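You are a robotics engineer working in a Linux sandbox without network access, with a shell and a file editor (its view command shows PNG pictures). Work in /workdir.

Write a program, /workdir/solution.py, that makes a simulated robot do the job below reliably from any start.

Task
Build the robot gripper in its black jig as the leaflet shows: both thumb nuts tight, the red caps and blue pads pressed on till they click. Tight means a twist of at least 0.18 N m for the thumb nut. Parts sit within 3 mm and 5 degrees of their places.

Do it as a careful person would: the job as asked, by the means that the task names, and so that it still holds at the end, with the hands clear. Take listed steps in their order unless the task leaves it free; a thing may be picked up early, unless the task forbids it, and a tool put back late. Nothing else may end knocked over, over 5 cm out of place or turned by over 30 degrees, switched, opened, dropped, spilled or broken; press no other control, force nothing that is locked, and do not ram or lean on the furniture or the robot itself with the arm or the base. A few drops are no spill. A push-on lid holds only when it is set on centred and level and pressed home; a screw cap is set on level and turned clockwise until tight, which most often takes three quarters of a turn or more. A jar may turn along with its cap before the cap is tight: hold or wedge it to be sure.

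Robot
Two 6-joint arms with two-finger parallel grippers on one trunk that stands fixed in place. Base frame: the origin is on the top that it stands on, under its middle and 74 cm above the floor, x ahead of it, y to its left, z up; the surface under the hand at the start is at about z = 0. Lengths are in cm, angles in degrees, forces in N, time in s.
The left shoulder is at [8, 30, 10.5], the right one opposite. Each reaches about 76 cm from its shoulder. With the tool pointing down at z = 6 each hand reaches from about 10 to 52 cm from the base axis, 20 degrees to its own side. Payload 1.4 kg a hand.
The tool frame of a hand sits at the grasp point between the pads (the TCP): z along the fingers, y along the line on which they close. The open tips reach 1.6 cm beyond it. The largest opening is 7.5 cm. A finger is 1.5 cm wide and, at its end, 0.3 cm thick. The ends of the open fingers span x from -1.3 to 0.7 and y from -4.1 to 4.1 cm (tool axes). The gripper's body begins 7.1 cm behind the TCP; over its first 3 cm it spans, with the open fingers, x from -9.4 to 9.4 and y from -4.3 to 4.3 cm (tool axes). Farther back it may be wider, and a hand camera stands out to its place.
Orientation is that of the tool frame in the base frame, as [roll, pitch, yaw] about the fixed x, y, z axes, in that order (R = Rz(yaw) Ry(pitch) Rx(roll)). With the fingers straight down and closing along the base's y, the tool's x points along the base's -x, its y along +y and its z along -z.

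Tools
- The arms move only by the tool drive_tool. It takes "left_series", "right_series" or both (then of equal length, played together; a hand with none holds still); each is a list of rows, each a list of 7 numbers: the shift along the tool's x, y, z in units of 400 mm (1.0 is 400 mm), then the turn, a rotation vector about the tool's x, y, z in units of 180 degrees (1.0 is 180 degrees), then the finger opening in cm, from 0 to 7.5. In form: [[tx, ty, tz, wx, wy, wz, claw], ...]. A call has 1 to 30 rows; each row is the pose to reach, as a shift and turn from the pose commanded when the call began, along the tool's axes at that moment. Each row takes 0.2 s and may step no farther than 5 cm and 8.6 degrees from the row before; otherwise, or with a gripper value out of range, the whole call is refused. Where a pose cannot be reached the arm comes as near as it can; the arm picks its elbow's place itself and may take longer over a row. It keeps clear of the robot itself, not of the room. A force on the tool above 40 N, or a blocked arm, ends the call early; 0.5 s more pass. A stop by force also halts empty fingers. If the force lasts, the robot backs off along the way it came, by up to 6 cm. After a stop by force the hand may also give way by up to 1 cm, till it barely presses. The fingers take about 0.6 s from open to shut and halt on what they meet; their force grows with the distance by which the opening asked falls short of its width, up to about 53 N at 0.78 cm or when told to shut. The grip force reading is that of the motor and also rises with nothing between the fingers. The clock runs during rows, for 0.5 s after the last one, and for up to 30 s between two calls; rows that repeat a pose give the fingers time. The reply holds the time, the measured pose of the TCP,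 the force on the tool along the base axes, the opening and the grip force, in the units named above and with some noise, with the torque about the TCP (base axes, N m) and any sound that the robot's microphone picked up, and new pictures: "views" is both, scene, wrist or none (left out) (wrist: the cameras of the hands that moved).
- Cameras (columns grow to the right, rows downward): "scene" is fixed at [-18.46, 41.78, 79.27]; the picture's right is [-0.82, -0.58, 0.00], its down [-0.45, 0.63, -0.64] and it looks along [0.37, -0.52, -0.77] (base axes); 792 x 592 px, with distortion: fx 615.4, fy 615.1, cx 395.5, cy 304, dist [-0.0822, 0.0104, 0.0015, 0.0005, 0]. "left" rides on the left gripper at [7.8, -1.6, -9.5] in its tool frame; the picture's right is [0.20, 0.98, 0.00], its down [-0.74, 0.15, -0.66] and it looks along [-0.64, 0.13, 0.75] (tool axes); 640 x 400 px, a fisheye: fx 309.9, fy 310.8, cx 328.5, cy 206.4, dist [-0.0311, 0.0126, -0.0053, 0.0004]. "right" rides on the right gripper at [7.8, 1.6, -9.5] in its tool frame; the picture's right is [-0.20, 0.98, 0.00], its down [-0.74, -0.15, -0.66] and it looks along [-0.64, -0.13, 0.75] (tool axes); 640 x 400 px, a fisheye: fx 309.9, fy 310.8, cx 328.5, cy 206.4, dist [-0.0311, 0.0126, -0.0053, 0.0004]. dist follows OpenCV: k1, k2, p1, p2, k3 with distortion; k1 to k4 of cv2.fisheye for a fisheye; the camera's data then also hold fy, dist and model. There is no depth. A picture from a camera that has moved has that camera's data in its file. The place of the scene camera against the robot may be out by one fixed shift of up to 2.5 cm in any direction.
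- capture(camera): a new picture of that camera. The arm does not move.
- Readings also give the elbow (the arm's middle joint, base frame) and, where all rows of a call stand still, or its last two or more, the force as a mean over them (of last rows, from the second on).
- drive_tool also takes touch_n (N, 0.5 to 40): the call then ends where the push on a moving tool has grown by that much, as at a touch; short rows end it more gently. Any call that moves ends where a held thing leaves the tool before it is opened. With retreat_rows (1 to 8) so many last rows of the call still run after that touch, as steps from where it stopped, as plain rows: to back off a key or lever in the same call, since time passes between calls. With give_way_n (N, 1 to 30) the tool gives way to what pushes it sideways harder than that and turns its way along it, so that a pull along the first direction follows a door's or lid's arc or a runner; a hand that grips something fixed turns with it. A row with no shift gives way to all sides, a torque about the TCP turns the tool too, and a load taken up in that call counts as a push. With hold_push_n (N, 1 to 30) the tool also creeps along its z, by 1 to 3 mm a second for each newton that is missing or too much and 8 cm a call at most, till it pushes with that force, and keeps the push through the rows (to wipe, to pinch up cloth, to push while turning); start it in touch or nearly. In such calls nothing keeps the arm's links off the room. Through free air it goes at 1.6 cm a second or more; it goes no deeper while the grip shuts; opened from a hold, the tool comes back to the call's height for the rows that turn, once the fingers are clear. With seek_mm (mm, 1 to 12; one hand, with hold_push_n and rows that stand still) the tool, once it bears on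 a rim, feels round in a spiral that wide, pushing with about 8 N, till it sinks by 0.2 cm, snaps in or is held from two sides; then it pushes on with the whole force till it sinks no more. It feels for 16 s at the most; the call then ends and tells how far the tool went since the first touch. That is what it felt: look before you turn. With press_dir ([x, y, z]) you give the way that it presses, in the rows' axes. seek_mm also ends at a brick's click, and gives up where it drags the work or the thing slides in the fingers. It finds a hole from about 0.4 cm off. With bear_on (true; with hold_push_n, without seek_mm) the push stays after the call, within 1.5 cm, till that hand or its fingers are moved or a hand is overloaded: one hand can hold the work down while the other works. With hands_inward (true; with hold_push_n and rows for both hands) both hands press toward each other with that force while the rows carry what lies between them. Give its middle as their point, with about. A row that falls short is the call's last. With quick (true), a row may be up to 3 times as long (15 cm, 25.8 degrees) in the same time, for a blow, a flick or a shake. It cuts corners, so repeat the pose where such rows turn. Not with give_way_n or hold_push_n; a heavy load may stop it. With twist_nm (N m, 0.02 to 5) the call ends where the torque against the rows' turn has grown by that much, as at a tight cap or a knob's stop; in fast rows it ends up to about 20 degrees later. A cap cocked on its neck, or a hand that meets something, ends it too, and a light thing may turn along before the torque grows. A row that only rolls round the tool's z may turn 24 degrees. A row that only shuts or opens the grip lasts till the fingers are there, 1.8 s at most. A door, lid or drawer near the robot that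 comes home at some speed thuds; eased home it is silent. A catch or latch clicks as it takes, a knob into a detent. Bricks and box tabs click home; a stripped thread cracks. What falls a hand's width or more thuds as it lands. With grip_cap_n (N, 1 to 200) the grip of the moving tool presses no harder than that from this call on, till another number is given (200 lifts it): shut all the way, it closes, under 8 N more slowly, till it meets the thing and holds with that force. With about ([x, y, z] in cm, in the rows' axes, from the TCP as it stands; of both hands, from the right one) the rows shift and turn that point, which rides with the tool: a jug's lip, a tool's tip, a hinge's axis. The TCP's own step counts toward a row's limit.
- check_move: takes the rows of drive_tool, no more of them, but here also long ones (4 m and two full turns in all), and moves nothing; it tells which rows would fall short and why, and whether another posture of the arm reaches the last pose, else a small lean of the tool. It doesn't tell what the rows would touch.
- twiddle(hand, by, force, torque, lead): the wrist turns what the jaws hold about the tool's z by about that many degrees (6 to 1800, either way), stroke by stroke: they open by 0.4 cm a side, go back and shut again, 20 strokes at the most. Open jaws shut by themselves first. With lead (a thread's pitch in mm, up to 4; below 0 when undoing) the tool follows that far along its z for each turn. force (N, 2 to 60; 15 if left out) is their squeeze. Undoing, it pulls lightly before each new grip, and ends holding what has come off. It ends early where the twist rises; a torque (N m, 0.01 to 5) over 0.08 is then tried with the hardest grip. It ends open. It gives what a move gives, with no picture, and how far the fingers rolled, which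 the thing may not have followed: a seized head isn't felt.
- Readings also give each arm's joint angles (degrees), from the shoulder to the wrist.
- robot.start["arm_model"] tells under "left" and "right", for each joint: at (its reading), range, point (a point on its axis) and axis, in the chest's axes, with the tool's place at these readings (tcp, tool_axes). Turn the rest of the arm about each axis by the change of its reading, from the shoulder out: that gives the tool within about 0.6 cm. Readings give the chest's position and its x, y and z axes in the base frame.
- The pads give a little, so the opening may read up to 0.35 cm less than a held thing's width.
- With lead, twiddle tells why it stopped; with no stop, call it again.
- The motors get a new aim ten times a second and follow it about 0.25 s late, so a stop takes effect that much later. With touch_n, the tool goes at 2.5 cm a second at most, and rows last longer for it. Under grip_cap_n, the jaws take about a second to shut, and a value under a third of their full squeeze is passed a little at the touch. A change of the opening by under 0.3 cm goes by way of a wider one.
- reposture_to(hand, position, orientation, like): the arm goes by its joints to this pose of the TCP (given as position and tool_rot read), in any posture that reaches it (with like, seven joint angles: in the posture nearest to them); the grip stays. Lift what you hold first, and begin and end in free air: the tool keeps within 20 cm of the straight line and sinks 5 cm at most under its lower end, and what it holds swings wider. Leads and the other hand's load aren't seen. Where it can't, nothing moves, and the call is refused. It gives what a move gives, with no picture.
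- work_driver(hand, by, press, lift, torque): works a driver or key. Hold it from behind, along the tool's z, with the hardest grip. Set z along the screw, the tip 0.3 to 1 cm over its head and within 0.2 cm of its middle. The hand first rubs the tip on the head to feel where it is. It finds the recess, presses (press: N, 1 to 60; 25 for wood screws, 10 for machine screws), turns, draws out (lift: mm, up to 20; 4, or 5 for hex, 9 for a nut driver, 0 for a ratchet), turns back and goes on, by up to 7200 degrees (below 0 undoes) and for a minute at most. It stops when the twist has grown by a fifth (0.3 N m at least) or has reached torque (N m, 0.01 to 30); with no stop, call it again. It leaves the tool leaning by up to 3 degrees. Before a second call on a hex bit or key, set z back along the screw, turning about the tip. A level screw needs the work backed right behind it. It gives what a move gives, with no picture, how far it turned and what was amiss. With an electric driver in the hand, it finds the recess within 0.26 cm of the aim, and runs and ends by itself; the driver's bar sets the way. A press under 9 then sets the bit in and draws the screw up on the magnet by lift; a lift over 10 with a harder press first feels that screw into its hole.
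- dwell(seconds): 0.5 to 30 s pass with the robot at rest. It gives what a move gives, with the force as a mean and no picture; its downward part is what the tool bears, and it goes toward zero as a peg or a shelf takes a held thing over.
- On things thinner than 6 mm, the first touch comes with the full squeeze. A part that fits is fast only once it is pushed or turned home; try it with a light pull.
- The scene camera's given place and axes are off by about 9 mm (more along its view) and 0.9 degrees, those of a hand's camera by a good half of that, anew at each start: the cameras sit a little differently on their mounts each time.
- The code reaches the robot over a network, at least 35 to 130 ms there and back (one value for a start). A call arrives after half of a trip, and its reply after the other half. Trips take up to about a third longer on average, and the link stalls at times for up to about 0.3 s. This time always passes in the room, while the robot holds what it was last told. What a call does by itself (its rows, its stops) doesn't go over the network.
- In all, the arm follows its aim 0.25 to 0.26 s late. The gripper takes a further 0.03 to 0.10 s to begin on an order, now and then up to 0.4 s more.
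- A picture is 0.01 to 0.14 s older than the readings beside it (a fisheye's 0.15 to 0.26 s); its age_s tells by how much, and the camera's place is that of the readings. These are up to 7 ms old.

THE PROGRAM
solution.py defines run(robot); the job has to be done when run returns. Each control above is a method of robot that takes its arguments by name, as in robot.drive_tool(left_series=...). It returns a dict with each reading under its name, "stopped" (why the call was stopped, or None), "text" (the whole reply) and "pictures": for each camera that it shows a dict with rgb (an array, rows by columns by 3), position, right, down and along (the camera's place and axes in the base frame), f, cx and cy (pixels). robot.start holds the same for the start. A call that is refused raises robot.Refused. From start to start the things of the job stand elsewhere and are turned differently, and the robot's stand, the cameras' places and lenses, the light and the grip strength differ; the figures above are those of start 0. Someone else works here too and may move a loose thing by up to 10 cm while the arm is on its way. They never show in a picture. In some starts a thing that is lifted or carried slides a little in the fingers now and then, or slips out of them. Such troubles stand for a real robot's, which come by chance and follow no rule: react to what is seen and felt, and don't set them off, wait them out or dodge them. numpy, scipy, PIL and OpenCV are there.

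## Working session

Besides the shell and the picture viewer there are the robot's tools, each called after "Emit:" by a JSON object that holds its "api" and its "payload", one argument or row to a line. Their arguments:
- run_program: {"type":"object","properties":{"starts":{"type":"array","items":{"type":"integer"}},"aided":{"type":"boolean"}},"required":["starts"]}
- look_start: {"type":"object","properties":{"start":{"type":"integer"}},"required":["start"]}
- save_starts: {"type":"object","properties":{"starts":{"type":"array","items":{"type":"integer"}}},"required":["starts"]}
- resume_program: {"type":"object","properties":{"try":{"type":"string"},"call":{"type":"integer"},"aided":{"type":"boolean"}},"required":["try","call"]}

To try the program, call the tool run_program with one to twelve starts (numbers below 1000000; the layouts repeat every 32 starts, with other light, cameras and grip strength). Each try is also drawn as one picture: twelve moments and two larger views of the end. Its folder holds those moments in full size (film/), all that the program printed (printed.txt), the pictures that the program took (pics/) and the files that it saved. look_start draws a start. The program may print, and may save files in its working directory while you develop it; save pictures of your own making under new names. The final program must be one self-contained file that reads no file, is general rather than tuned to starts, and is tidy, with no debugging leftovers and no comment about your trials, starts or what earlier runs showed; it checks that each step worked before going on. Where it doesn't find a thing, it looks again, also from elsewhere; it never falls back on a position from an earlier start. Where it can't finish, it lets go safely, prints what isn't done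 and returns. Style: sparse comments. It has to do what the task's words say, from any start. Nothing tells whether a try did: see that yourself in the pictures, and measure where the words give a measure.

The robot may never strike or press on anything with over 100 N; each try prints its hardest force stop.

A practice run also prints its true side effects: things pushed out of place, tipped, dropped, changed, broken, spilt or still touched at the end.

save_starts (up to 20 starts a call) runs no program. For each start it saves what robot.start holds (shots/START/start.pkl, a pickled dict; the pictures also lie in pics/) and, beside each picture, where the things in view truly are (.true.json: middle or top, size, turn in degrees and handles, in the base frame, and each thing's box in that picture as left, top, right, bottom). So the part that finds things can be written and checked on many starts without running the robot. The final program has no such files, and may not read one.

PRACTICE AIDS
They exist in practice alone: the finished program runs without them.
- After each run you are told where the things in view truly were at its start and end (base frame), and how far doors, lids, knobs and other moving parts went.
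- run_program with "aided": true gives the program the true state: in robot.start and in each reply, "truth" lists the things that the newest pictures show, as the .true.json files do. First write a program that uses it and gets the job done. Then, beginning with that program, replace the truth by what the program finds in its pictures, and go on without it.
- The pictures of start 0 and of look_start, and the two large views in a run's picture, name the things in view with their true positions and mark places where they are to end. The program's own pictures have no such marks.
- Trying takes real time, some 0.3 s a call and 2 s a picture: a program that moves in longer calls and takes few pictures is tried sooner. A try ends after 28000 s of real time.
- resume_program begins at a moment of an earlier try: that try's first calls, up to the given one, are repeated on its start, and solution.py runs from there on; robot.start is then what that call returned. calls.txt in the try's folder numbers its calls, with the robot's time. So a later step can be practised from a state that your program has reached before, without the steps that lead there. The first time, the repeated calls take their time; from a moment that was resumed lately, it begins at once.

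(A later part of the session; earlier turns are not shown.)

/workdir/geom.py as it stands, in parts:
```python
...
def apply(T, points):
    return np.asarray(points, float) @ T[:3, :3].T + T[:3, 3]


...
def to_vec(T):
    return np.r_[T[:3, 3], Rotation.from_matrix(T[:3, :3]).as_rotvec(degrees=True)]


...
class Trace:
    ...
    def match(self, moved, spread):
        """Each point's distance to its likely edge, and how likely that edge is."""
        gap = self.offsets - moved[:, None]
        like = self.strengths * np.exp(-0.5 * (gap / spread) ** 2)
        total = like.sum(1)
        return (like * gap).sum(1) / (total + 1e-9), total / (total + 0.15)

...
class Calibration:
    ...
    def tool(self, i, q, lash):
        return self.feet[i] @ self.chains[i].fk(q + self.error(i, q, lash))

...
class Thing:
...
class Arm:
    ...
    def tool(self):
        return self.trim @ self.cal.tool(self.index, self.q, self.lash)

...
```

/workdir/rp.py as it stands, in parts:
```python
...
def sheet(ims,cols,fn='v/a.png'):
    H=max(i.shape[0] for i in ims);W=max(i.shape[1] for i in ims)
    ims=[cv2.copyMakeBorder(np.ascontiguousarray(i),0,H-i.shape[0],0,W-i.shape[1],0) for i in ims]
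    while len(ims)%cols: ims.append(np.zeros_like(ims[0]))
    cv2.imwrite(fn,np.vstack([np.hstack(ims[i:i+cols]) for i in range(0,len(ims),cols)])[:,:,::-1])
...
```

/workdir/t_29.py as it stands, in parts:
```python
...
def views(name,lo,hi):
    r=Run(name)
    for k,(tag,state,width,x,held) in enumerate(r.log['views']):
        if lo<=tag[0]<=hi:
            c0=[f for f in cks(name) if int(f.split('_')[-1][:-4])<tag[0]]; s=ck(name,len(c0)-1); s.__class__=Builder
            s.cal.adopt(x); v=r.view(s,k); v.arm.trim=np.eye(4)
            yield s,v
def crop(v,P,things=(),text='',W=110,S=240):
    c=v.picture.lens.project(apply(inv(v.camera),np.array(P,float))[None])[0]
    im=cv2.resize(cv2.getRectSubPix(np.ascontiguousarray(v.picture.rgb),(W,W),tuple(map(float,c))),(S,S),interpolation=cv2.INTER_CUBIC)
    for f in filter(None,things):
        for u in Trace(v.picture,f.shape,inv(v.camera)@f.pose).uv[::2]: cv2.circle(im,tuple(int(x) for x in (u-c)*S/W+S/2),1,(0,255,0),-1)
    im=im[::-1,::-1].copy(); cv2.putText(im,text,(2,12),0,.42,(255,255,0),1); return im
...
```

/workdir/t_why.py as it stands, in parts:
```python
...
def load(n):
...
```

```bash
cd /workdir && sed -n '/^pin/,$p' runs/039_start443/dbg.txt | cut -c1-600 | head -60; cat t_42.py; echo; sed -n '/^pin/,$p' runs/033_start345/dbg.txt | cut -c1-500 | head -12
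```

```text
pin right p0 r0 s0 w2.1 [20. -5.] seen 0.69 0.78 pin 0.67 width 0.67 held 0.44 0.62 [ 0.19  0.27 -9.36] jig 0.85 held 0.63 0.71 [-0.05  0.18  8.51] jig 0.85 held 0.46 0.57 [-0.04  0.19 15.43] jig 0.85 creep [-0.05  0.02 -0.08] 4/0.0 [-0.08  0.04  0.36]  3/0.5 [-0.09  0.03  0.26]  12/0.0 [-0.09  0.04  0.16]  jig 0.83 check 0.16 0.18 27 [-0.01  0.02 -0.  ] [-0.02  0.02  0.31 -0.5  -0.7  -0.  ] TROUBLE the jaws missed the pin
pin right p0 r0 s0 w2.1 [23. -6.] seen 0.61 0.76 pin 0.71 width 0.65 held 0.57 0.52 [-0.02 -0.03  0.23] jig 0.85 creep [-0.23  0.13  0.63] creep [-0.1   0.13  0.43] creep [-0.06  0.22  0.31] 4/0.0 [-0.13  0.3   1.  ]  held 0.59 0.60 [ 0.   -0.02  0.23] jig 0.84 creep [-0.   -0.09  0.19] creep [-0.11  0.03  0.2 ] creep [0.04 0.07 0.24] 4/0.0 [-0.11  0.18  0.99]  3/0.5 [-0.14  0.11  0.93]  12/0.0 [-0.09  0.16  0.86]  4/0.8 [-0.05  0.24  0.9 ]  held 0.62 0.52 [ 0.01  0.   -0.03] jig 0.84 creep [ 0.04 -0.08  0.13] creep [-0.1   0.13  0.2 ] creep [-0.03  0.01  0.13] 4/0.0 [-0.04  0.05 -0.02]  jig 0
pin right p0 r0 s0 w2.1 [27. -7.] seen 0.64 0.75 pin 0.73 width 0.65 held 0.69 0.66 [-0.05 -0.   -0.22] jig 0.85 creep [ 0.04 -0.05  0.07] 4/0.0 [-0.03  0.02 -0.05]  jig 0.85 check 0.67 0.68 26 [-0.05  0.04  0.02]  @233
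pin right p0 r0 s0 w2.1 [30. -8.] seen 0.63 0.73 pin 0.71 width 0.65 held 0.55 0.46 [-0.11 -0.   -0.16] jig 0.84 creep [-0.08 -0.1   0.21] creep [-0.03  0.14  0.37] creep [-0.04 -0.07  0.12] 4/0.0 [-0.07 -0.01 -0.08]  jig 0.84 check 0.68 0.69 25 [ 0.03 -0.03  0.01]  @261 TROUBLE no pin is to be found
pin right p0 r0 s0 w2.1 [20. -5.] seen 0.59 0.69 pin 0.13 width 0.00 TROUBLE the jaws missed the pin
pin right p0 r0 s0 w2.1 [23. -6.] seen 0.53 0.67 pin 0.13 width 0.00 TROUBLE the jaws missed the pin
pin right p0 r0 s0 w2.1 [27. -7.] seen 0.61 0.72 pin 0.08 width 0.00 TROUBLE the jaws missed the pin
pin right p0 r0 s0 w2.1 [30. -8.] seen 0.62 0.72 pin 0.20 width 0.00 TROUBLE the jaws missed the pin
pin left p0 r0 s0 w2.1 [ 9. -9.] TROUBLE the pin is not where it was
pin left p0 r0 s0 w2.1 [ 9. -9.] TROUBLE the pin is not where it was TROUBLE the lying pin cannot be reached
pin left p0 r0 s0 w2.1 [  9. -10.] TROUBLE the pin is not where it was
pin right p0 r0 s0 w2.1 [ 8. -9.] TROUBLE the pin is not where it was
pin left p0 r0 s0 w2.1 [ 8. -9.] TROUBLE the pin is not where it was
RESULT GAVE UP ('pin', 3) the pin is not where it was
from t_29 import *
def tops(T,n=3):
    keep=T.possible.copy(); out=[]
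    for _ in range(n):
        b=T.best(); out.append(b); T.possible&=(norm(T.axes[...,:2]-b.centre[:2],axis=-1)>1.8)
    T.possible=keep; return out
def go(name,lo,hi,ims,n=3):
    T=None; vs=[]
    for s,v in views(name,lo,hi):
        if v.arm.held: continue
        t=time.time(); T=T or PinTally(s.bench); T.add(v); vs.append(v)
        print('  ',v.tag,['%.2f %s %d'%(b.quality,b.centre.round(1),yaw_of(b.pose)) for b in tops(T,2)],'%.1fs'%(time.time()-t))
    for b in tops(T,n):
        ok=sorted(vs,key=lambda v:-v.arm.sees(v.state[1],np.array([b.centre+(0,0,3)]))[0]+norm(v.camera[:3,3]-b.centre)/100)
        for v in ok[:2]: ims.append(crop(v,b.centre,[b],'%s %d %.2f'%(name[9:],v.tag[0],b.quality),S=170))
if __name__=='__main__':
    ims=[]
    for a in sys.argv[1:]:
        n,lo,hi=a.split(':'); print(n); go(n,int(lo),int(hi),ims)
    sheet(ims,6)

pin right p0 r0 s0 w2.1 [24. 10.] seen 0.53 0.78 pin 0.71 width 0.66 held 0.82 0.77 [-0.02  0.03 -0.34] jig 0.85 creep [-0.   -0.05  0.1 ] 4/0.0 [ 0.08 -0.08  0.51]  3/0.5 [ 0.09 -0.06 -0.17]  jig 0.85 check 0.73 0.76 22 [ 0.08 -0.    0.03]  @193
pin right p0 r0 s0 w2.1 [21. 11.] seen 0.56 0.74 pin 0.66 width 0.66 held 0.69 0.63 [-0.08 -0.06  0.14] jig 0.84 creep [-0.02 -0.    0.01] 4/0.0 [ 0.04 -0.04  0.83]  3/0.5 [ 0.01 -0.08 -0.11]  jig 0.85 check 0.61 0.64 26 [-0.08 -0.03  0.01]  @211
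pin right p0 r0 s0 w2.1 [17. 11.] seen 0.59 0.73 pin 0.69 width 0.66
   [LOST [ 6.21 -4.69  0.  ] 7.290133523817095 0.0 ] jig 0.85 check 0.30 0.30 24 [-0.12  0.05  0.01] [-0.06  0.05 -0.01 -0.7  -1.26  0.02] TROUBLE the pin fell beside its place
pin right p0 r0 s0 w2.1 [  9. -10.] TROUBLE the pin is not where it was
pin right p0 r0 s0 w2.1 [13. 12.] seen 0.58 0.73 pin 0.69 width 0.66 held 0.62 0.50 [-0.03 -0.03  0.07] jig 0.85 creep [-0.49  0.29  0.01] creep [-0.02  0.35  0.09] creep [-0.14  0.22  0.11] 4/0.0 [-0.16  0.25  1.05]  held 0.64 0.66 [0.03 0.03 0.19] jig 0.84 creep [ 0.11 -0.11  0.03] creep [ 0.09 -0.11  0.12] creep [0.03 0.08 0.26] 4/0.0 [ 0.13 -0.01 -0.09]  jig 0.85 check 0.66 0.66 25 [ 0.07 -0.03 -0.01]  @275 TROUBLE the lying pin cannot be reached
lying pin right p0 r10 s18 w3.0 [ -9. -30.] TROUBLE the lying pin is not where it was TROUBLE the lying pin cannot be reached
pin right p0 r0 s0 w2.1 [  9. -10.] TROUBLE the pin is not where it was
pin right p0 r0 s0 w2.1 [  8. -10.] TROUBLE the pin is not where it was
lying pin right p0 r20 s0 w2.5 [ -9. -31.] TROUBLE the lying pin is not where it was TROUBLE the lying pin cannot be reached
pin left p52 r0 s0 w2.1 [ -8. -30.] TROUBLE the pin is not where it was TROUBLE the lying pin cannot be reached TROUBLE the lying pin cannot be reached TROUBLE the lying pin cannot be reached TROUBLE the lying pin cannot be reached TROUBLE the lying pin cannot be reached TROUBLE the lying pin cannot be reached
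RESULT GAVE UP ('pin', 3) the lying pin cannot be reached
```

```bash
cd /workdir && cat > t_43.py <<'EOF'
import pickle,sys
import geom
sys.modules['solution']=geom
def show(name,lo,hi):
    L=pickle.load(open('runs/%s/log.pkl'%name,'rb'))
    for n,nm,kw,r,t in L['calls']:
        if lo<=n<=hi and nm=='drive_tool':
            h='left' if 'left_series' in kw else 'right'
            print(n,h,len(kw[h+'_series']),kw[h+'_series'][-1][-1],kw.get('hold_push_n'),r[h+'_position'],r[h+'_contact_force'],r[h+'_grip_width'],[l for l in r['text'].splitlines() if l.startswith('heard')])
if __name__=='__main__':
  for a in sys.argv[1:]:
    n,lo,hi=a.split(':'); print(n); show(n,int(lo),int(hi))
EOF
python t_43.py 039_start444:587:595 039_start444:665:673 039_start450:705:713 039_start462:695:703 039_start445:728:760; grep -c WEAK runs/039_*/dbg.txt; grep -h -E "^cap.*WEAK" runs/039_*/dbg.txt | sed -E 's/.*WEAK//; s/creep \[[^]]*\]//g; s/held [0-9. ]+\[[^]]*\]//g; s/jig [0-9.]+//g' | cut -c1-260
```

```text
039_start444
587 right 1 0.0 None [34.67, -7.65, 6.49] [0.8, -0.3, -0.2] 1.39 []
588 right 1 0.0 None [34.74, -7.74, 6.37] [3.0, 1.9, 1.2] 1.39 []
589 right 1 0.0 None [34.67, -7.7, 6.03] [0.5, -0.4, 0.6] 1.39 []
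590 right 8 0.0 1.5 [34.65, -7.66, 5.29] [1.2, 0.4, 2.9] 1.39 []
591 right 6 0.0 1.5 [34.67, -7.66, 5.29] [0.9, 0.9, 3.6] 1.39 []
592 right 1 0.0 None [34.67, -7.67, 5.29] [0.6, 0.7, 3.6] 1.39 []
593 right 2 2.37 None [34.67, -7.67, 5.28] [0.3, 0.5, 1.6] 2.39 ['heard: snap']
594 right 6 2.37 None [34.69, -7.68, 7.66] [0.7, 0.3, -0.8] 2.39 []
595 right 11 2.77 None [24.01, -29.5, 5.82] [-0.3, 0.3, 0.9] 2.79 []
039_start444
665 left 1 0.0 None [33.01, 1.8, 7.01] [-0.1, 0.5, 0.9] 1.39 []
666 left 1 0.0 None [33.01, 1.66, 6.67] [4.0, -4.5, 1.4] 1.39 []
667 left 1 0.0 None [33.02, 1.66, 6.48] [1.2, -1.5, 0.1] 1.39 []
668 left 8 0.0 1.5 [33.0, 1.6, 5.9] [1.7, -1.3, 3.5] 1.39 []
669 left 6 0.0 1.5 [33.02, 1.6, 5.87] [0.0, -0.8, 5.5] 1.39 []
670 left 1 0.0 None [32.98, 1.57, 5.88] [-0.1, 1.9, 2.1] 1.39 []
671 left 2 2.37 None [32.91, 1.67, 5.62] [0.1, 0.5, -0.1] 2.39 ['heard: snap']
672 left 6 2.37 None [33.09, 1.55, 8.5] [0.4, -0.9, -0.8] 2.39 []
673 left 26 2.37 None [32.43, 43.32, 20.38] [-1.2, 0.7, -1.0] 2.39 []
039_start450
705 right 1 0.0 None [33.54, -17.08, 6.85] [0.4, -0.8, 0.1] 1.38 []
706 right 1 0.0 None [33.4, -17.15, 6.48] [-2.5, -1.3, -0.1] 1.38 []
707 right 1 0.0 None [33.51, -17.03, 6.36] [-0.3, 0.6, 0.0] 1.38 []
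708 right 9 0.0 1.5 [33.57, -17.0, 5.34] [-0.6, -0.6, 2.7] 1.38 []
709 right 6 0.0 1.5 [33.59, -17.02, 5.34] [-0.7, -0.5, 3.7] 1.38 []
710 right 1 0.0 None [33.59, -17.02, 5.34] [1.0, 0.0, 3.8] 1.38 []
711 right 2 2.37 None [33.58, -17.02, 5.08] [-0.6, -0.7, 1.2] 2.38 ['heard: snap']
712 right 6 2.37 None [33.6, -17.08, 8.24] [0.1, 0.6, -1.8] 2.38 []
713 right 19 2.37 None [5.02, -59.36, 20.19] [0.5, 0.9, -0.1] 2.38 []
039_start462
695 right 1 0.0 None [34.83, 1.19, 6.33] [1.1, 1.8, 0.3] 1.4 []
696 right 1 0.0 None [34.91, 1.21, 6.29] [-0.4, -0.2, -0.5] 1.4 []
697 right 1 0.0 None [34.98, 1.28, 6.12] [1.1, 2.0, -0.2] 1.4 []
698 right 9 0.0 1.5 [34.9, 1.24, 5.15] [0.5, 0.8, 0.4] 1.4 []
699 right 6 0.0 1.5 [34.92, 1.25, 5.14] [2.0, 1.5, 2.0] 1.4 []
700 right 1 0.0 None [34.92, 1.25, 5.14] [1.5, 1.6, 2.8] 1.4 []
701 right 2 2.37 None [34.92, 1.24, 5.14] [1.3, 1.8, 1.9] 2.38 ['heard: snap']
702 right 6 2.37 None [34.91, 1.23, 7.91] [-0.3, -0.6, -0.5] 2.38 []
703 right 15 2.77 None [33.53, -37.54, 5.53] [0.0, 0.3, 0.4] 2.78 []
039_start445
728 right 1 0.0 None [41.88, -27.98, 2.08] [0.0, -0.2, -0.9] 1.4 []
729 right 4 0.0 None [40.66, -28.05, 6.08] [0.0, 0.2, -1.5] 1.4 []
730 right 16 0.0 None [33.7, 12.37, 7.95] [0.3, 0.2, 0.3] 1.4 []
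731 right 1 0.0 None [33.62, 12.38, 7.52] [4.6, 7.1, 1.7] 1.4 []
732 right 1 0.0 None [33.58, 12.37, 7.01] [5.6, 7.4, 2.2] 1.4 []
733 right 1 0.0 None [33.65, 12.26, 6.85] [1.3, 1.3, -0.2] 1.4 []
734 right 1 0.0 None [33.53, 12.33, 6.49] [4.8, 6.3, 1.3] 1.4 []
735 right 1 0.0 None [33.77, 12.21, 6.61] [-0.8, -0.6, -1.1] 1.4 []
736 right 9 0.0 1.5 [33.82, 12.34, 5.64] [2.8, 3.0, 4.4] 1.4 []
737 right 6 0.0 1.5 [33.84, 12.34, 5.64] [0.5, 2.5, 4.4] 1.4 []
738 right 1 0.0 None [33.84, 12.34, 5.65] [0.2, 1.7, 3.9] 1.4 []
739 right 2 2.37 None [33.8, 12.27, 5.3] [1.1, 1.4, 0.9] 2.4 []
740 right 6 2.37 None [33.86, 12.26, 9.11] [-1.2, -1.7, -0.3] 2.4 []
741 right 2 2.37 None [33.88, 12.22, 7.42] [-5.6, -5.2, -2.3] 2.4 []
742 right 1 2.37 None [33.74, 12.38, 7.26] [3.4, 3.6, 0.6] 2.4 []
743 right 1 2.37 None [33.71, 12.32, 7.27] [1.0, 1.0, -0.9] 2.4 []
744 right 1 2.37 None [33.76, 12.41, 7.79] [3.3, 4.7, 2.2] 2.4 []
745 right 1 2.37 None [33.61, 12.35, 7.65] [2.5, 2.5, 0.9] 2.4 []
746 right 2 2.37 None [33.7, 12.53, 6.21] [1.0, 0.8, 0.2] 2.4 []
747 right 1 2.37 None [33.74, 12.36, 5.5] [2.9, 5.3, 1.5] 2.4 []
748 right 2 0.0 None [33.62, 12.43, 5.45] [0.2, 0.3, 0.7] 1.4 []
749 right 3 0.0 None [33.67, 12.48, 7.83] [-1.3, -3.3, -0.8] 1.4 []
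750 right 3 0.0 None [33.69, 12.43, 7.84] [-0.6, 0.4, -0.2] 1.4 []
751 right 1 0.0 None [33.55, 12.09, 7.09] [-4.7, -5.8, -2.3] 1.4 []
752 right 1 0.0 None [33.44, 12.27, 6.86] [1.0, 0.8, 0.4] 1.4 []
753 right 1 0.0 None [33.44, 12.22, 6.67] [2.0, 3.0, 1.6] 1.4 []
754 right 1 0.0 None [33.42, 12.26, 6.62] [-0.2, -1.3, -0.8] 1.4 []
755 right 1 0.0 None [33.51, 12.27, 6.69] [-1.4, -1.1, 0.4] 1.4 []
756 right 9 0.0 4 [33.57, 12.46, 5.44] [3.9, 4.8, 4.6] 1.4 []
757 right 6 0.0 12 [33.62, 12.37, 5.21] [0.7, -0.1, 8.1] 1.4 ['heard: snap']
758 right 1 0.0 None [33.66, 12.34, 5.27] [-1.5, -1.8, 1.0] 1.4 []
759 right 2 2.37 None [33.74, 12.48, 5.23] [-0.2, -0.7, 3.6] 2.4 []
760 right 6 2.37 None [33.57, 12.12, 7.76] [-2.0, -2.6, -1.0] 2.4 []
runs/039_start440/dbg.txt:3
runs/039_start441/dbg.txt:3
runs/039_start442/dbg.txt:3
runs/039_start443/dbg.txt:0
runs/039_start444/dbg.txt:3
runs/039_start445/dbg.txt:3
runs/039_start446/dbg.txt:3
runs/039_start447/dbg.txt:3
runs/039_start448/dbg.txt:3
runs/039_start449/dbg.txt:3
runs/039_start450/dbg.txt:3
runs/039_start462/dbg.txt:3
 1/0.0 [-0.01  0.06  0.17]  1/0.0 [-0.    0.07  0.17]   check 0.65 0.66 27 [-0.07 -0.    0.01]  @678
 1/0.0 [0.07 0.02 0.1 ]  1/0.0 [0.06 0.02 0.05]   check 0.78 0.79 28 [-0.05  0.06 -0.09]      4/0.0 [-0.08  0.06 -0.01]  12/0.0 [-0.03  0.07 -0.26] heard: snap  check 0.81 0.81 28 [ 0.09  0.01 -0.04]  @786
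 1/0.0 [-0.    0.06  0.7 ]  2/0.5 [-0.06 -0.01  0.03]  1/0.0 [-0.05  0.02  0.05]   check 0.77 0.79 27 [0.04 0.05 0.01]     4/0.0 [-0.01  0.04  0.45]  12/0.0 [ 0.01 -0.   -0.32] heard: snap  check 0.73 0.73 27 [-0.02 -0.03 -0.01]  @695
 1/0.0 [-0.    0.04  0.15]  1/0.0 [-0.02  0.04  0.12]   check 0.74 0.77 27 [ 0.03  0.08 -0.02]      4/0.0 [-0.09  0.02  0.18]  12/0.0 [-0.07  0.   -0.03] heard: snap  check 0.75 0.77 27 [-0.05  0.04  0.03]  @796
 1/0.0 [-0.03  0.03  0.65]  2/0.5 [-0.03  0.05  0.01]  1/0.0 [-0.03  0.06  0.01]   check 0.69 0.72 28 [0.02 0.02 0.07]     4/0.0 [-0.04  0.13  0.55]  12/0.0 [-0.01  0.02 -0.28] heard: snap  check 0.69 0.71 27 [-0.03 -0.05 -0.  ]  @695
 1/0.0 [-0.03  0.1   0.69]  2/0.5 [-0.06  0.06  0.07]  1/0.0 [-0.04  0.06  0.07]   check 0.71 0.76 28 [ 0.07  0.03 -0.02]     4/0.0 [-0.05  0.02  0.51]  12/0.0 [-0.04  0.01 -0.2 ]  6/0.5 [-0.05 -0.03 -0.25]  16/0.0 [-0.03 -0.03 -0.27]  6/0.8 [ 0.02  0.08 -0.23
 1/0.0 [-0.02  0.01  0.23]  1/0.0 [-0.02  0.03  0.22]   check 0.76 0.75 27 [ 0.07  0.02 -0.  ]  @594
 1/0.0 [ 0.04 -0.02  0.15]  1/0.0 [ 0.04 -0.01  0.13]   check 0.68 0.73 27 [ 0.09 -0.05 -0.02]  @672
 1/0.0 [-0.1  -0.03  0.27]  1/0.0 [-0.04  0.04  0.07]   check 0.71 0.74 27 [-0.   -0.06 -0.06]  @645
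 1/0.0 [-0.05  0.1   0.06]  1/0.0 [-0.05  0.12  0.06]   check 0.80 0.81 28 [-0.05  0.09 -0.06]     4/0.0 [-0.16  0.11  0.02]  12/0.0 [-0.09  0.12 -0.2 ] heard: snap  check 0.80 0.81 28 [-0.03  0.01 -0.05]  @760
 1/0.0 [ 0.   -0.1   0.49]  1/0.0 [-0.04 -0.03  0.06]   check 0.74 0.77 27 [ 0.05 -0.01  0.01]     4/0.0 [0.01 0.03 0.11]  12/0.0 [-0.05 -0.04 -0.09] heard: snap  check 0.71 0.73 27 [-0.02 -0.02 -0.02]  @633
 1/0.0 [-0.04  0.02  0.16]  1/0.0 [-0.03  0.03  0.15]   check 0.76 0.79 27 [-0.02  0.07  0.04]     4/0.0 [-0.02  0.05  0.11]  12/0.0 [-0.09  0.01 -0.09] heard: snap  check 0.78 0.79 27 [-0.06  0.02  0.  ]  @726
 1/0.0 [-0.1  -0.1   0.07]  1/0.0 [-0.14 -0.07  0.05]   check 0.75 0.76 28 [-0.09  0.06 -0.05]     4/0.0 [-0.11  0.13 -0.11]  12/0.0 [-0.08  0.12 -0.24] heard: snap  check 0.78 0.79 28 [-0.04 -0.   -0.01]  @690
 1/0.0 [0.02 0.06 0.05]  1/0.0 [0.03 0.08 0.01]   check 0.80 0.82 28 [ 0.02  0.07 -0.06]     4/0.0 [0.05 0.06 0.01]  12/0.0 [ 0.02  0.11 -0.19] heard: snap  check 0.79 0.80 28 [ 0.01 -0.01 -0.04]  @790
 1/0.0 [-0.07  0.06  0.71]  2/0.5 [-0.13 -0.02  0.06]  1/0.0 [-0.11  0.04  0.08]   check 0.78 0.79 27 [0.03 0.05 0.01]     4/0.0 [-0.01 -0.04  0.55]  12/0.0 [-0.03 -0.03 -0.2 ] heard: snap  check 0.74 0.74 27 [-0.05 -0.    0.01]  @644
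 1/0.0 [ 0.01 -0.01  0.07]  1/0.0 [0.02 0.   0.06]   check 0.70 0.72 27 [-0.01 -0.05 -0.01]       4/0.0 [ 0.01 -0.02  0.05]  12/0.0 [ 0.01 -0.09 -0.13] heard: snap  check 0.72 0.72 27 [0.04 0.03 0.  ]  @742
 1/0.0 [-0.    0.04  0.74]  2/0.5 [ 0.15 -0.01  0.09]  1/0.0 [ 0.14 -0.02  0.1 ]   check 0.66 0.68 27 [-0.01 -0.    0.03]      4/0.0 [0.   0.05 0.6 ]  3/0.5 [ 0.09  0.02 -0.04]  12/0.0 [ 0.06  0.02 -0.18] heard: snap  check 0.75 0.75 27 [0.06 0.02 0.04]  @582
 1/0.0 [-0.   -0.01  0.28]  1/0.0 [ 0.03 -0.01  0.14]   check 0.76 0.78 28 [0.01 0.11 0.05]  @659
 1/0.0 [-0.01  0.04  0.07]  1/0.0 [0.01 0.05 0.07]   check 0.76 0.80 27 [-0.06 -0.   -0.03]  @629
 1/0.0 [-0.05  0.06  0.03]  1/0.0 [-0.05  0.07  0.03]   check 0.74 0.77 28 [-0.05  0.09 -0.12]  @712
 1/0.0 [0.02 0.01 0.08]  1/0.0 [0.01 0.03 0.07]   check 0.75 0.76 28 [-0.05  0.11  0.06]  @702
 1/0.0 [-0.03  0.02  0.14]  1/0.0 [-0.04  0.04  0.12]   check 0.77 0.78 28 [-0.06  0.11  0.05]  @776
```

```bash
cd /workdir && grep -h -E "^cap.*WEAK" runs/039_start442/dbg.txt | tail -1 | sed -E 's/.*WEAK//; s/creep \[[^]]*\]//g; s/held [0-9. ]+\[[^]]*\]//g; s/jig [0-9.]+//g' | cut -c1-900; cat t_29.py; cat t_held.py | head -40; python - <<'EOF'
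import pickle,sys,geom
sys.modules['solution']=geom
L=pickle.load(open('runs/039_start443/log.pkl','rb'))
print([(v[0],v[4] and v[4][0]) for v in L['views'] if 140<v[0][0]<215], L['notes'])
EOF
ls runs/039_start443/pics | grep png | tr '\n' ' ' | cut -c1-2500
```

```text
 1/0.0 [-0.03  0.1   0.69]  2/0.5 [-0.06  0.06  0.07]  1/0.0 [-0.04  0.06  0.07]   check 0.71 0.76 28 [ 0.07  0.03 -0.02]     4/0.0 [-0.05  0.02  0.51]  12/0.0 [-0.04  0.01 -0.2 ]  6/0.5 [-0.05 -0.03 -0.25]  16/0.0 [-0.03 -0.03 -0.27]  6/0.8 [ 0.02  0.08 -0.23]  22/0.0 [-0.03  0.01 -0.32]  26/0.0 [-0.05 -0.02 -0.41]   check 0.68 0.75 23 [0.13 0.04 0.05]     4/0.0 [ 0.01 -0.01  0.54]  12/0.0 [ 0.04 -0.1  -0.14]  6/0.5 [ 0.01 -0.11 -0.17]  16/0.0 [-0.03 -0.1  -0.23]  6/0.8 [ 0.03  0.02 -0.11]  22/0.0 [-0.05 -0.08 -0.28]  26/0.0 [-0.04 -0.05 -0.33]   check 0.71 0.74 28 [ 0.03  0.09 -0.  ] 
import os; os.environ['OPENBLAS_NUM_THREADS']='1'
from rp import *
cv2.setNumThreads(1)
def views(name,lo,hi):
    r=Run(name)
    for k,(tag,state,width,x,held) in enumerate(r.log['views']):
        if lo<=tag[0]<=hi:
            c0=[f for f in cks(name) if int(f.split('_')[-1][:-4])<tag[0]]; s=ck(name,len(c0)-1); s.__class__=Builder
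            s.cal.adopt(x); v=r.view(s,k); v.arm.trim=np.eye(4)
            yield s,v
def crop(v,P,things=(),text='',W=110,S=240):
    c=v.picture.lens.project(apply(inv(v.camera),np.array(P,float))[None])[0]
    im=cv2.resize(cv2.getRectSubPix(np.ascontiguousarray(v.picture.rgb),(W,W),tuple(map(float,c))),(S,S),interpolation=cv2.INTER_CUBIC)
    for f in filter(None,things):
        for u in Trace(v.picture,f.shape,inv(v.camera)@f.pose).uv[::2]: cv2.circle(im,tuple(int(x) for x in (u-c)*S/W+S/2),1,(0,255,0),-1)
    im=im[::-1,::-1].copy(); cv2.putText(im,text,(2,12),0,.42,(255,255,0),1); return im
def desc(f): return '%s%s %.2f'%(f.kind[:7],'^'*int(f.perched),f.quality) if f else '-'
if __name__=='__main__':
    ims=[]
    for s,v in views('029_start5',390,560):
        P=(-.5,3.2,2)
        if norm(v.cal.tool(*v.state)[:2,3]-P[:2])>4.5 or v.arm.held or 400<v.tag[0]<497: continue
        s.bench.upset={'nut'}
        f=v.identify(Thing('lying nut',flat(*P[:2],0,.8)))
        print(v.tag,desc(f),f and to_vec(f.pose),f and f.fit.support)
        ims.append(crop(v,P,[f],'%d %s'%(v.tag[0],desc(f))))
    sheet(ims,6)
from rp import *
r=Run(sys.argv[1]); sc=r.scout()
for k,(tag,state,width,x,held) in enumerate(r.log['views']):
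    if not held: continue
    sc.cal.adopt(x); v=r.view(sc,k); arm=v.arm; h=arm.held
    bl=v.blockers()[:1]; res=[]
    for dx in (-.4,0,.4):
      for dz in (-.3,0,.3):
        for ry in (-10,-5,0,5,10):
            start=from_vec([dx,0,dz,0,ry,0])@h.pose
            slack=carried(np.eye(4),h.pose)
            prior=np.linalg.inv(slack@np.diag(np.square([.6,.1,.6,2,15,2]))@slack.T)
            f=Fit(v.picture,h.shape,inv(arm.mount)@start,prior,bl,(8,5,3,2),inv(arm.mount)@h.pose)
            res.append((f.support,f.seen,to_vec(arm.mount@f.pose@inv(h.pose)),f))
    res.sort(key=lambda t:-t[0])
    print(tag,h.kind,width)
    for s in res[:2]+res[10:11]: print('   %.2f %.0f'%s[:2],s[2])
    f=res[0][3]; C=np.linalg.inv(f.info+prior); B=np.linalg.inv(slack); print('   sd',np.sqrt(np.diag(B@C@B.T)))
[((146, 'right'), None), ((157, 'right'), 'pin'), ((176, 'right'), 'pin'), ((198, 'right'), 'pin')] [(29, 'ck', ''), (61, 'ck', 'palm'), (90, 'ck', 'left finger'), (118, 'ck', 'right finger'), (217, 'ck', 'pin'), (233, 'ck', 'pin'), (261, 'ck', 'pin')]
000_left.png 000_right.png 000_scene.png 002_right.png 003_right.png 005_right.png 007_right.png 008_right.png 010_right.png 012_right.png 013_right.png 015_right.png 016_right.png 018_right.png 019_right.png 021_right.png 023_right.png 025_right.png 029_left.png 032_left.png 033_left.png 035_left.png 037_left.png 038_left.png 040_left.png 041_left.png 043_left.png 044_left.png 046_left.png 047_left.png 061_left.png 082_left.png 084_left.png 099_left.png 115_left.png 116_left.png 130_left.png 146_left.png 148_right.png 155_right.png 156_right.png 158_right.png 170_right.png 177_right.png 189_right.png 209_right.png 233_right.png 253_right.png 254_right.png 261_right.png 270_right.png 271_right.png 280_right.png 300_right.png 301_right.png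 302_right.png 303_right.png 304_right.png 306_right.png 308_right.png 309_right.png 310_right.png 311_right.png 312_right.png 313_right.png 314_right.png 316_right.png 318_right.png 319_right.png 320_right.png 321_right.png 322_right.png 324_right.png 325_right.png 326_right.png 327_right.png 329_left.png 330_left.png 331_left.png 333_left.png 334_left.png 335_left.png 336_left.png 337_left.png 338_left.png 341_right.png 348_right.png 357_right.png 368_right.png 375_right.png 376_right.png 378_right.png 379_right.png 381_right.png 382_right.png 384_right.png 385_right.png 386_right.png 387_right.png 389_right.png 390_right.png 392_right.png 395_left.png 397_right.png 398_right.png 399_right.png 401_right.png 402_right.png 403_right.png 404_right.png 406_right.png 407_right.png 409_left.png 410_left.png 413_left.png 414_left.png 415_left.png 416_left.png 418_left.png 419_left.png 420_left.png 421_left.png 422_left.png 425_left.png 426_left.png 428_left.png 429_left.png 431_left.png 432_left.png 433_left.png 434_left.png 436_left.png 437_left.png 438_left.png 439_left.png 441_left.png 443_right.png 444_right.png 445_right.png 446_right.png 447_right.png 449_left.png 
```

```bash
cd /workdir && grep -A4 -h -E "^cap.*WEAK" runs/039_start442/dbg.txt | tail -6 | sed -E 's/creep \[[^]]*\]//g; s/jig [0-9.]+//g' | cut -c1-1600; cat > t_44.py <<'EOF'
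from t_29 import *
ims=[]
name=sys.argv[1]
for s,v in views(name,int(sys.argv[2]),int(sys.argv[3])):
    arm=v.arm
    P=apply(v.cal.tool(*v.state),(0,0,2.0))
    ts=[]
    if arm.held:
        t=Thing('pin',v.cal.tool(*v.state)@arm.held.pose); ts=[t]
    else: P=(0,-5,2.5)
    print(v.tag,arm.held and to_vec(arm.held.pose))
    W=120 if arm.held else 200
    ims.append(crop(v,P,[],str(v.tag[0]),W=W,S=300))
    if ts: ims.append(crop(v,P,ts,str(v.tag[0]),W=W,S=300))
sheet(ims,4)
EOF
python t_44.py 039_start443 122 178
```

```text
cap right p0 r0 s0 w2.8 [36.  8.] seen 0.75 0.83 touch -0.02 width 1.41 held 0.84 0.84 [ 0.   -0.02  0.03]     4/0.0 [-0.02  0.06  0.11]  12/0.0 [-0.08 -0.04 -0.07] heard: snap  check 0.72 0.73 27 [ 0.05  0.02 -0.01]  @728
cap right p0 r0 s0 w2.8 [35. 18.] seen 0.75 0.82 touch -0.00 width 1.41 held 0.85 0.85 [-0.05 -0.04  0.  ]   4/0.0 [-0.04 -0.1   0.01]  12/0.0 [-0.09 -0.09 -0.17] heard: snap  check 0.79 0.76 27 [-0.07 -0.09  0.01]  @754
cap right p0 r0 s0 w2.8 [ 12. -15.] seen 0.77 0.84 touch 0.03 width 1.37 held 0.75 0.78 [-0.03 -0.   -0.02]   WEAK 1/0.0 [-0.03  0.1   0.69]  2/0.5 [-0.06  0.06  0.07]  1/0.0 [-0.04  0.06  0.07]   check 0.71 0.76 28 [ 0.07  0.03 -0.02]  held 0.75 0.77 [-0.19 -0.15 -0.  ]   4/0.0 [-0.05  0.02  0.51]  12/0.0 [-0.04  0.01 -0.2 ]  6/0.5 [-0.05 -0.03 -0.25]  16/0.0 [-0.03 -0.03 -0.27]  6/0.8 [ 0.02  0.08 -0.23]  22/0.0 [-0.03  0.01 -0.32]  26/0.0 [-0.05 -0.02 -0.41]   check 0.68 0.75 23 [0.13 0.04 0.05]  held 0.77 0.79 [ 0.07 -0.02  0.01]   4/0.0 [ 0.01 -0.01  0.54]  12/0.0 [ 0.04 -0.1  -0.14]  6/0.5 [ 0.01 -0.11 -0.17]  16/0.0 [-0.03 -0.1  -0.23]  6/0.8 [ 0.03  0.02 -0.11]  22/0.0 [-0.05 -0.08 -0.28]  26/0.0 [-0.04 -0.05 -0.33]   check 0.71 0.74 28 [ 0.03  0.09 -0.  ] 
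  put down cap [-14.  -6.] held 0.83 0.84 [-0.05 -0.05  0.01] left [-0.03 -0.05 -0.02  0.03  0.08  0.29] TROUBLE the cap does not stay home
cap right p0 r0 s0 w2.8 [-14.  -6.] seen 0.76 0.84 touch -0.00 width 1.37 held 0.80 0.82 [ 0.02 -0.03  0.05]   4/0.0 [-0.02  0.05  0.11]  12/0.0 [-0.07 -0.01 -0.07] heard: snap  check 0.66 0.67 28 [-0.    0.04  0.02]  @862
RESULT DONE
(126, 'right') [   0.06    0.      3.43   -0.   -179.88   -0.  ]
(127, 'right') [ -0.13  -0.02   3.68   0.   170.76   0.22]
(128, 'right') [  0.2    0.02   3.85  -0.01 179.27  -0.06]
(139, 'right') None
(146, 'right') None
(157, 'right') [ -0.06   0.     3.31   0.   179.81   0.  ]
(176, 'right') [  -0.07   -0.01    3.28    0.   -179.96   -0.02]
```

View /workdir/v/a.png

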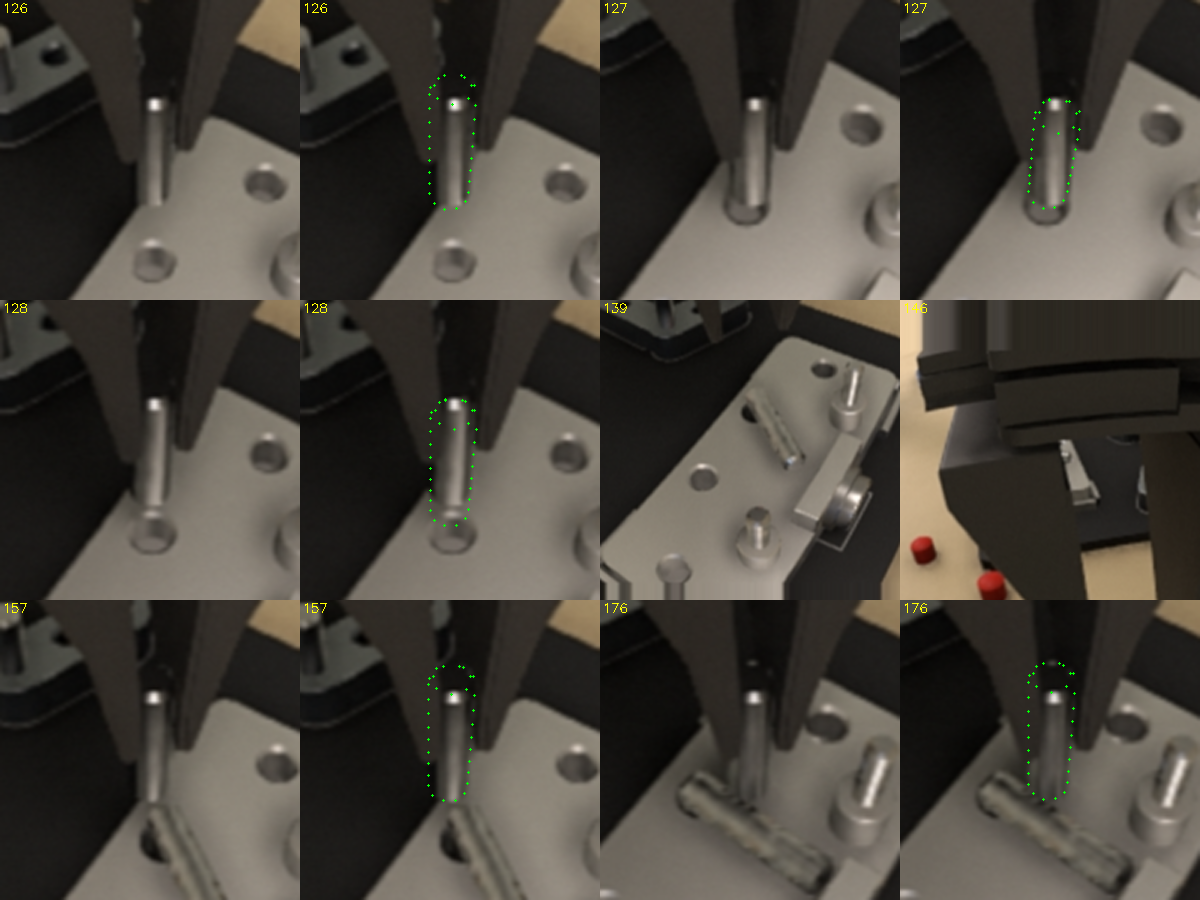

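```bash
cd /workdir && cat > t_45.py <<'EOF'
import re,glob
n=0
for f in sorted(glob.glob('runs/0[23][0-9]_*/dbg.txt')):
    if int(f[5:8])<24: continue
    for l in open(f):
        if not l.startswith('pin'): continue
        hs=re.findall(r'held ([\d.]+) ([\d.]+) \[([^]]*)\]',l); n+=bool(hs)
        vals=[(float(a),float(b),[float(x) for x in c.split()]) for a,b,c in hs]
        if any(abs(v[2][2])>2.5 or abs(v[2][1])>0.25 for v in vals):
            print(f.split('/')[1],re.sub(r'creep \[[^]]*\] |jig [\d.]+ |seen.*width ','',l.strip())[:420])
print(n)
EOF
python t_45.py; sed -n 1,60p rp.py
```

```text
032_start334 pin left p15 r0 s0 w0.8 [12.  4.] 0.65 held 0.63 0.64 [-0.07 -0.06  0.01] 4/0.0 [0.04 0.07 0.33]  3/0.5 [0.07 0.05 0.32]  12/0.0 [ 0.14 -0.05  0.29]  4/0.8 [ 0.1  -0.02  0.3 ]  held 0.56 0.62 [ 0.01 -0.03  0.18] 4/0.0 [0.04 0.05 0.37]  3/0.5 [0.04 0.05 0.35]  12/0.0 [0.09 0.   0.32]  4/0.8 [0.07 0.03 0.34]  held 0.57 0.64 [ 0.12  0.38 21.27] 4/0.0 [0.38 0.38 0.95]  held 0.65 0.72 [  0.12   0.12 -19.57] 4/0.0 [0.08 0.
039_start443 pin right p0 r0 s0 w2.1 [20. -5.] 0.67 held 0.44 0.62 [ 0.19  0.27 -9.36] held 0.63 0.71 [-0.05  0.18  8.51] held 0.46 0.57 [-0.04  0.19 15.43] 4/0.0 [-0.08  0.04  0.36]  3/0.5 [-0.09  0.03  0.26]  12/0.0 [-0.09  0.04  0.16]  check 0.16 0.18 27 [-0.01  0.02 -0.  ] [-0.02  0.02  0.31 -0.5  -0.7  -0.  ] TROUBLE the jaws missed the pin
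290
from geom import *
import pickle,json,glob,os,time,sys
from collections import Counter
np.set_printoptions(precision=2,suppress=True,linewidth=200)
def loadpic(fn):
    d=json.load(open(fn[:-4]+'.json')); d['rgb']=cv2.imread(fn)[:,:,::-1].copy(); return d
class Run:
    def __init__(s,name):
        s.dir=name if os.path.isdir(name) else sorted(glob.glob(f'/workdir/runs/{name}'))[-1]
        s.log=pickle.load(open(s.dir+'/log.pkl','rb'))
        files=sorted((f for f in glob.glob(s.dir+'/pics/*.png') if not os.path.basename(f).startswith('000')),key=lambda f:int(os.path.basename(f).split('_')[0]))
        s.files={}
        tags=[]
        for n,name,kw,r,t in s.log['calls']:
            if name=='capture': tags.append((n,kw['camera']))
            elif kw.get('views')=='wrist': tags+= [(n,h) for h in ('left','right') if h+'_series' in kw]
        files=files[len(files)-len(tags):]
        s.files=dict(zip(tags,files)); s.calls={c[0]:c for c in s.log['calls']}
    def pic(s,tag): return loadpic(s.files[tag])
    def scout(s):
        class R: pass
        r=R(); r.start=dict(s.log['calls'][0][3]); r.start['pictures']={c:loadpic(f'{s.dir}/pics/000_{c}.png') for c in ('scene','left','right') if os.path.exists(f'{s.dir}/pics/000_{c}.png')}
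        sc=Scout(r); sc.cal.adopt(s.log['x']); sc.cal.cov=s.log['cov']; sc.cal.prior=np.linalg.inv(sc.cal.cov); sc.cal.mean=sc.cal.x.copy(); return sc
    def view(s,sc,k):
        tag,state,width,x,held=s.log['views'][k]
        arm=sc.arms[state[0]]; rep=dict(s.calls[tag[0]][3]); rep['pictures']={tag[1]:s.pic(tag)}
        arm.note(rep); arm.other.note(rep); arm.lash=state[2]; arm.held=held and Thing(*held)
        v=View(arm); v.tag=tag; return v
def sheet(ims,cols,fn='v/a.png'):
    H=max(i.shape[0] for i in ims);W=max(i.shape[1] for i in ims)
    ims=[cv2.copyMakeBorder(np.ascontiguousarray(i),0,H-i.shape[0],0,W-i.shape[1],0) for i in ims]
    while len(ims)%cols: ims.append(np.zeros_like(ims[0]))
    cv2.imwrite(fn,np.vstack([np.hstack(ims[i:i+cols]) for i in range(0,len(ims),cols)])[:,:,::-1])
import geom
Thing.__setstate__=lambda t,d:(t.__dict__.update(d),setattr(t,'shape',SHAPES[t.kind])) and None
class _U(pickle.Unpickler):
    def persistent_load(s,n): return getattr(geom,n,None) or geom.Scout
def cks(name):
    d=sorted(glob.glob(f'/workdir/runs/{name}'))[-1]
    return sorted(glob.glob(d+'/ck_*.pkl'),key=lambda f:int(f.split('_')[-1][:-4]))
def ck(name,k=0): return _U(open(cks(name)[k],'rb')).load()
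WANTED=["palm","left finger","right finger","rack","cover"]+["link"]*4+["nut","pad"]*2+["cap"]*4
_ck0=ck
def ck(name,k=0):
    s=_ck0(name,k); b=s.bench
    if not hasattr(b,'upset'):
        b.upset,b.dropped=set(),False
        for t in b.loose: t.racked=t.kind=='pin'
    return s
Arm.bare=np.zeros(2)
_ck1=ck
def ck(name,k=0):
    s=_ck1(name,k); s.bench.leaflet.shape=SHAPES['leaflet']; return s
```

```bash
cd /workdir && python - <<'EOF'
import re,glob,numpy as np,collections
D=collections.defaultdict(list)
for f in sorted(glob.glob('runs/0[23][0-9]_*/dbg.txt')):
    if int(f[5:8])<24: continue
    for l in open(f):
        k=re.match(r'(pin|cap|pad|nut|link|cover|palm|left finger|right finger)',l)
        if not k: continue
        for i,(a,b,c) in enumerate(re.findall(r'held ([\d.]+) ([\d.]+) \[([^]]*)\]',l)):
            D[k.group(1)].append((float(a),float(b),*[float(x) for x in c.split()],i))
for k,v in D.items():
    v=np.array(v); d=v[:,1]-v[:,0]
    print(k,len(v),'firm',np.percentile(v[:,0],[1,10,50]).round(2),'diff top',np.sort(d)[::-1][:14].round(2))
    if k!='pin': print('    accepted',[(r[0],r[1],round(r[4])) for r in v.tolist() if r[1]-r[0]>0.06][:16])
EOF
grep -n "feel_held" src/*.py
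```

```text
palm 88 firm [0.62 0.65 0.7 ] diff top [0.01 0.01 0.01 0.01 0.01 0.01 0.01 0.01 0.01 0.01 0.   0.   0.   0.  ]
    accepted []
left finger 87 firm [0.61 0.66 0.69] diff top [0.28 0.01 0.01 0.01 0.01 0.01 0.01 0.01 0.01 0.01 0.   0.   0.   0.  ]
    accepted [(0.41, 0.69, -9)]
right finger 80 firm [0.64 0.67 0.69] diff top [0.02 0.01 0.01 0.01 0.01 0.01 0.01 0.01 0.01 0.01 0.01 0.01 0.01 0.01]
    accepted []
pin 306 firm [0.46 0.52 0.65] diff top [0.18 0.15 0.14 0.13 0.12 0.11 0.11 0.11 0.11 0.09 0.09 0.09 0.08 0.08]
link 272 firm [0.64 0.72 0.76] diff top [0.32 0.31 0.08 0.05 0.05 0.04 0.04 0.04 0.03 0.03 0.03 0.03 0.03 0.02]
    accepted [(0.44, 0.76, -13), (0.67, 0.75, 0), (0.42, 0.73, -23)]
cover 69 firm [0.52 0.75 0.78] diff top [0.53 0.01 0.01 0.01 0.01 0.01 0.01 0.01 0.01 0.01 0.   0.   0.   0.  ]
    accepted [(0.17, 0.7, 17)]
nut 135 firm [0.66 0.74 0.78] diff top [0.06 0.06 0.05 0.04 0.04 0.04 0.03 0.03 0.03 0.03 0.03 0.03 0.03 0.03]
    accepted [(0.74, 0.8, -1)]
pad 137 firm [0.44 0.8  0.82] diff top [0.42 0.33 0.25 0.06 0.02 0.02 0.02 0.02 0.02 0.02 0.02 0.02 0.02 0.02]
    accepted [(0.4, 0.73, 2), (0.52, 0.77, 2), (0.39, 0.81, 3)]
cap 268 firm [0.69 0.76 0.83] diff top [0.12 0.11 0.09 0.08 0.07 0.06 0.05 0.05 0.04 0.04 0.04 0.04 0.03 0.03]
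    accepted [(0.65, 0.74, 2), (0.75, 0.83, 1), (0.73, 0.79, 4), (0.73, 0.84, 7), (0.7, 0.82, 5), (0.74, 0.81, 1)]
src/j_handle.py:210:    def feel_held(self, view, margin=0.06):
src/j_handle.py:261:        self.feel_held(view, 0.16 if held.kind in TUMBLES else 0.06)
src/k_build.py:140:            swung = self.feel_held(view, 0.16 if held.kind == "pin" and not attempt else 0.06)
```

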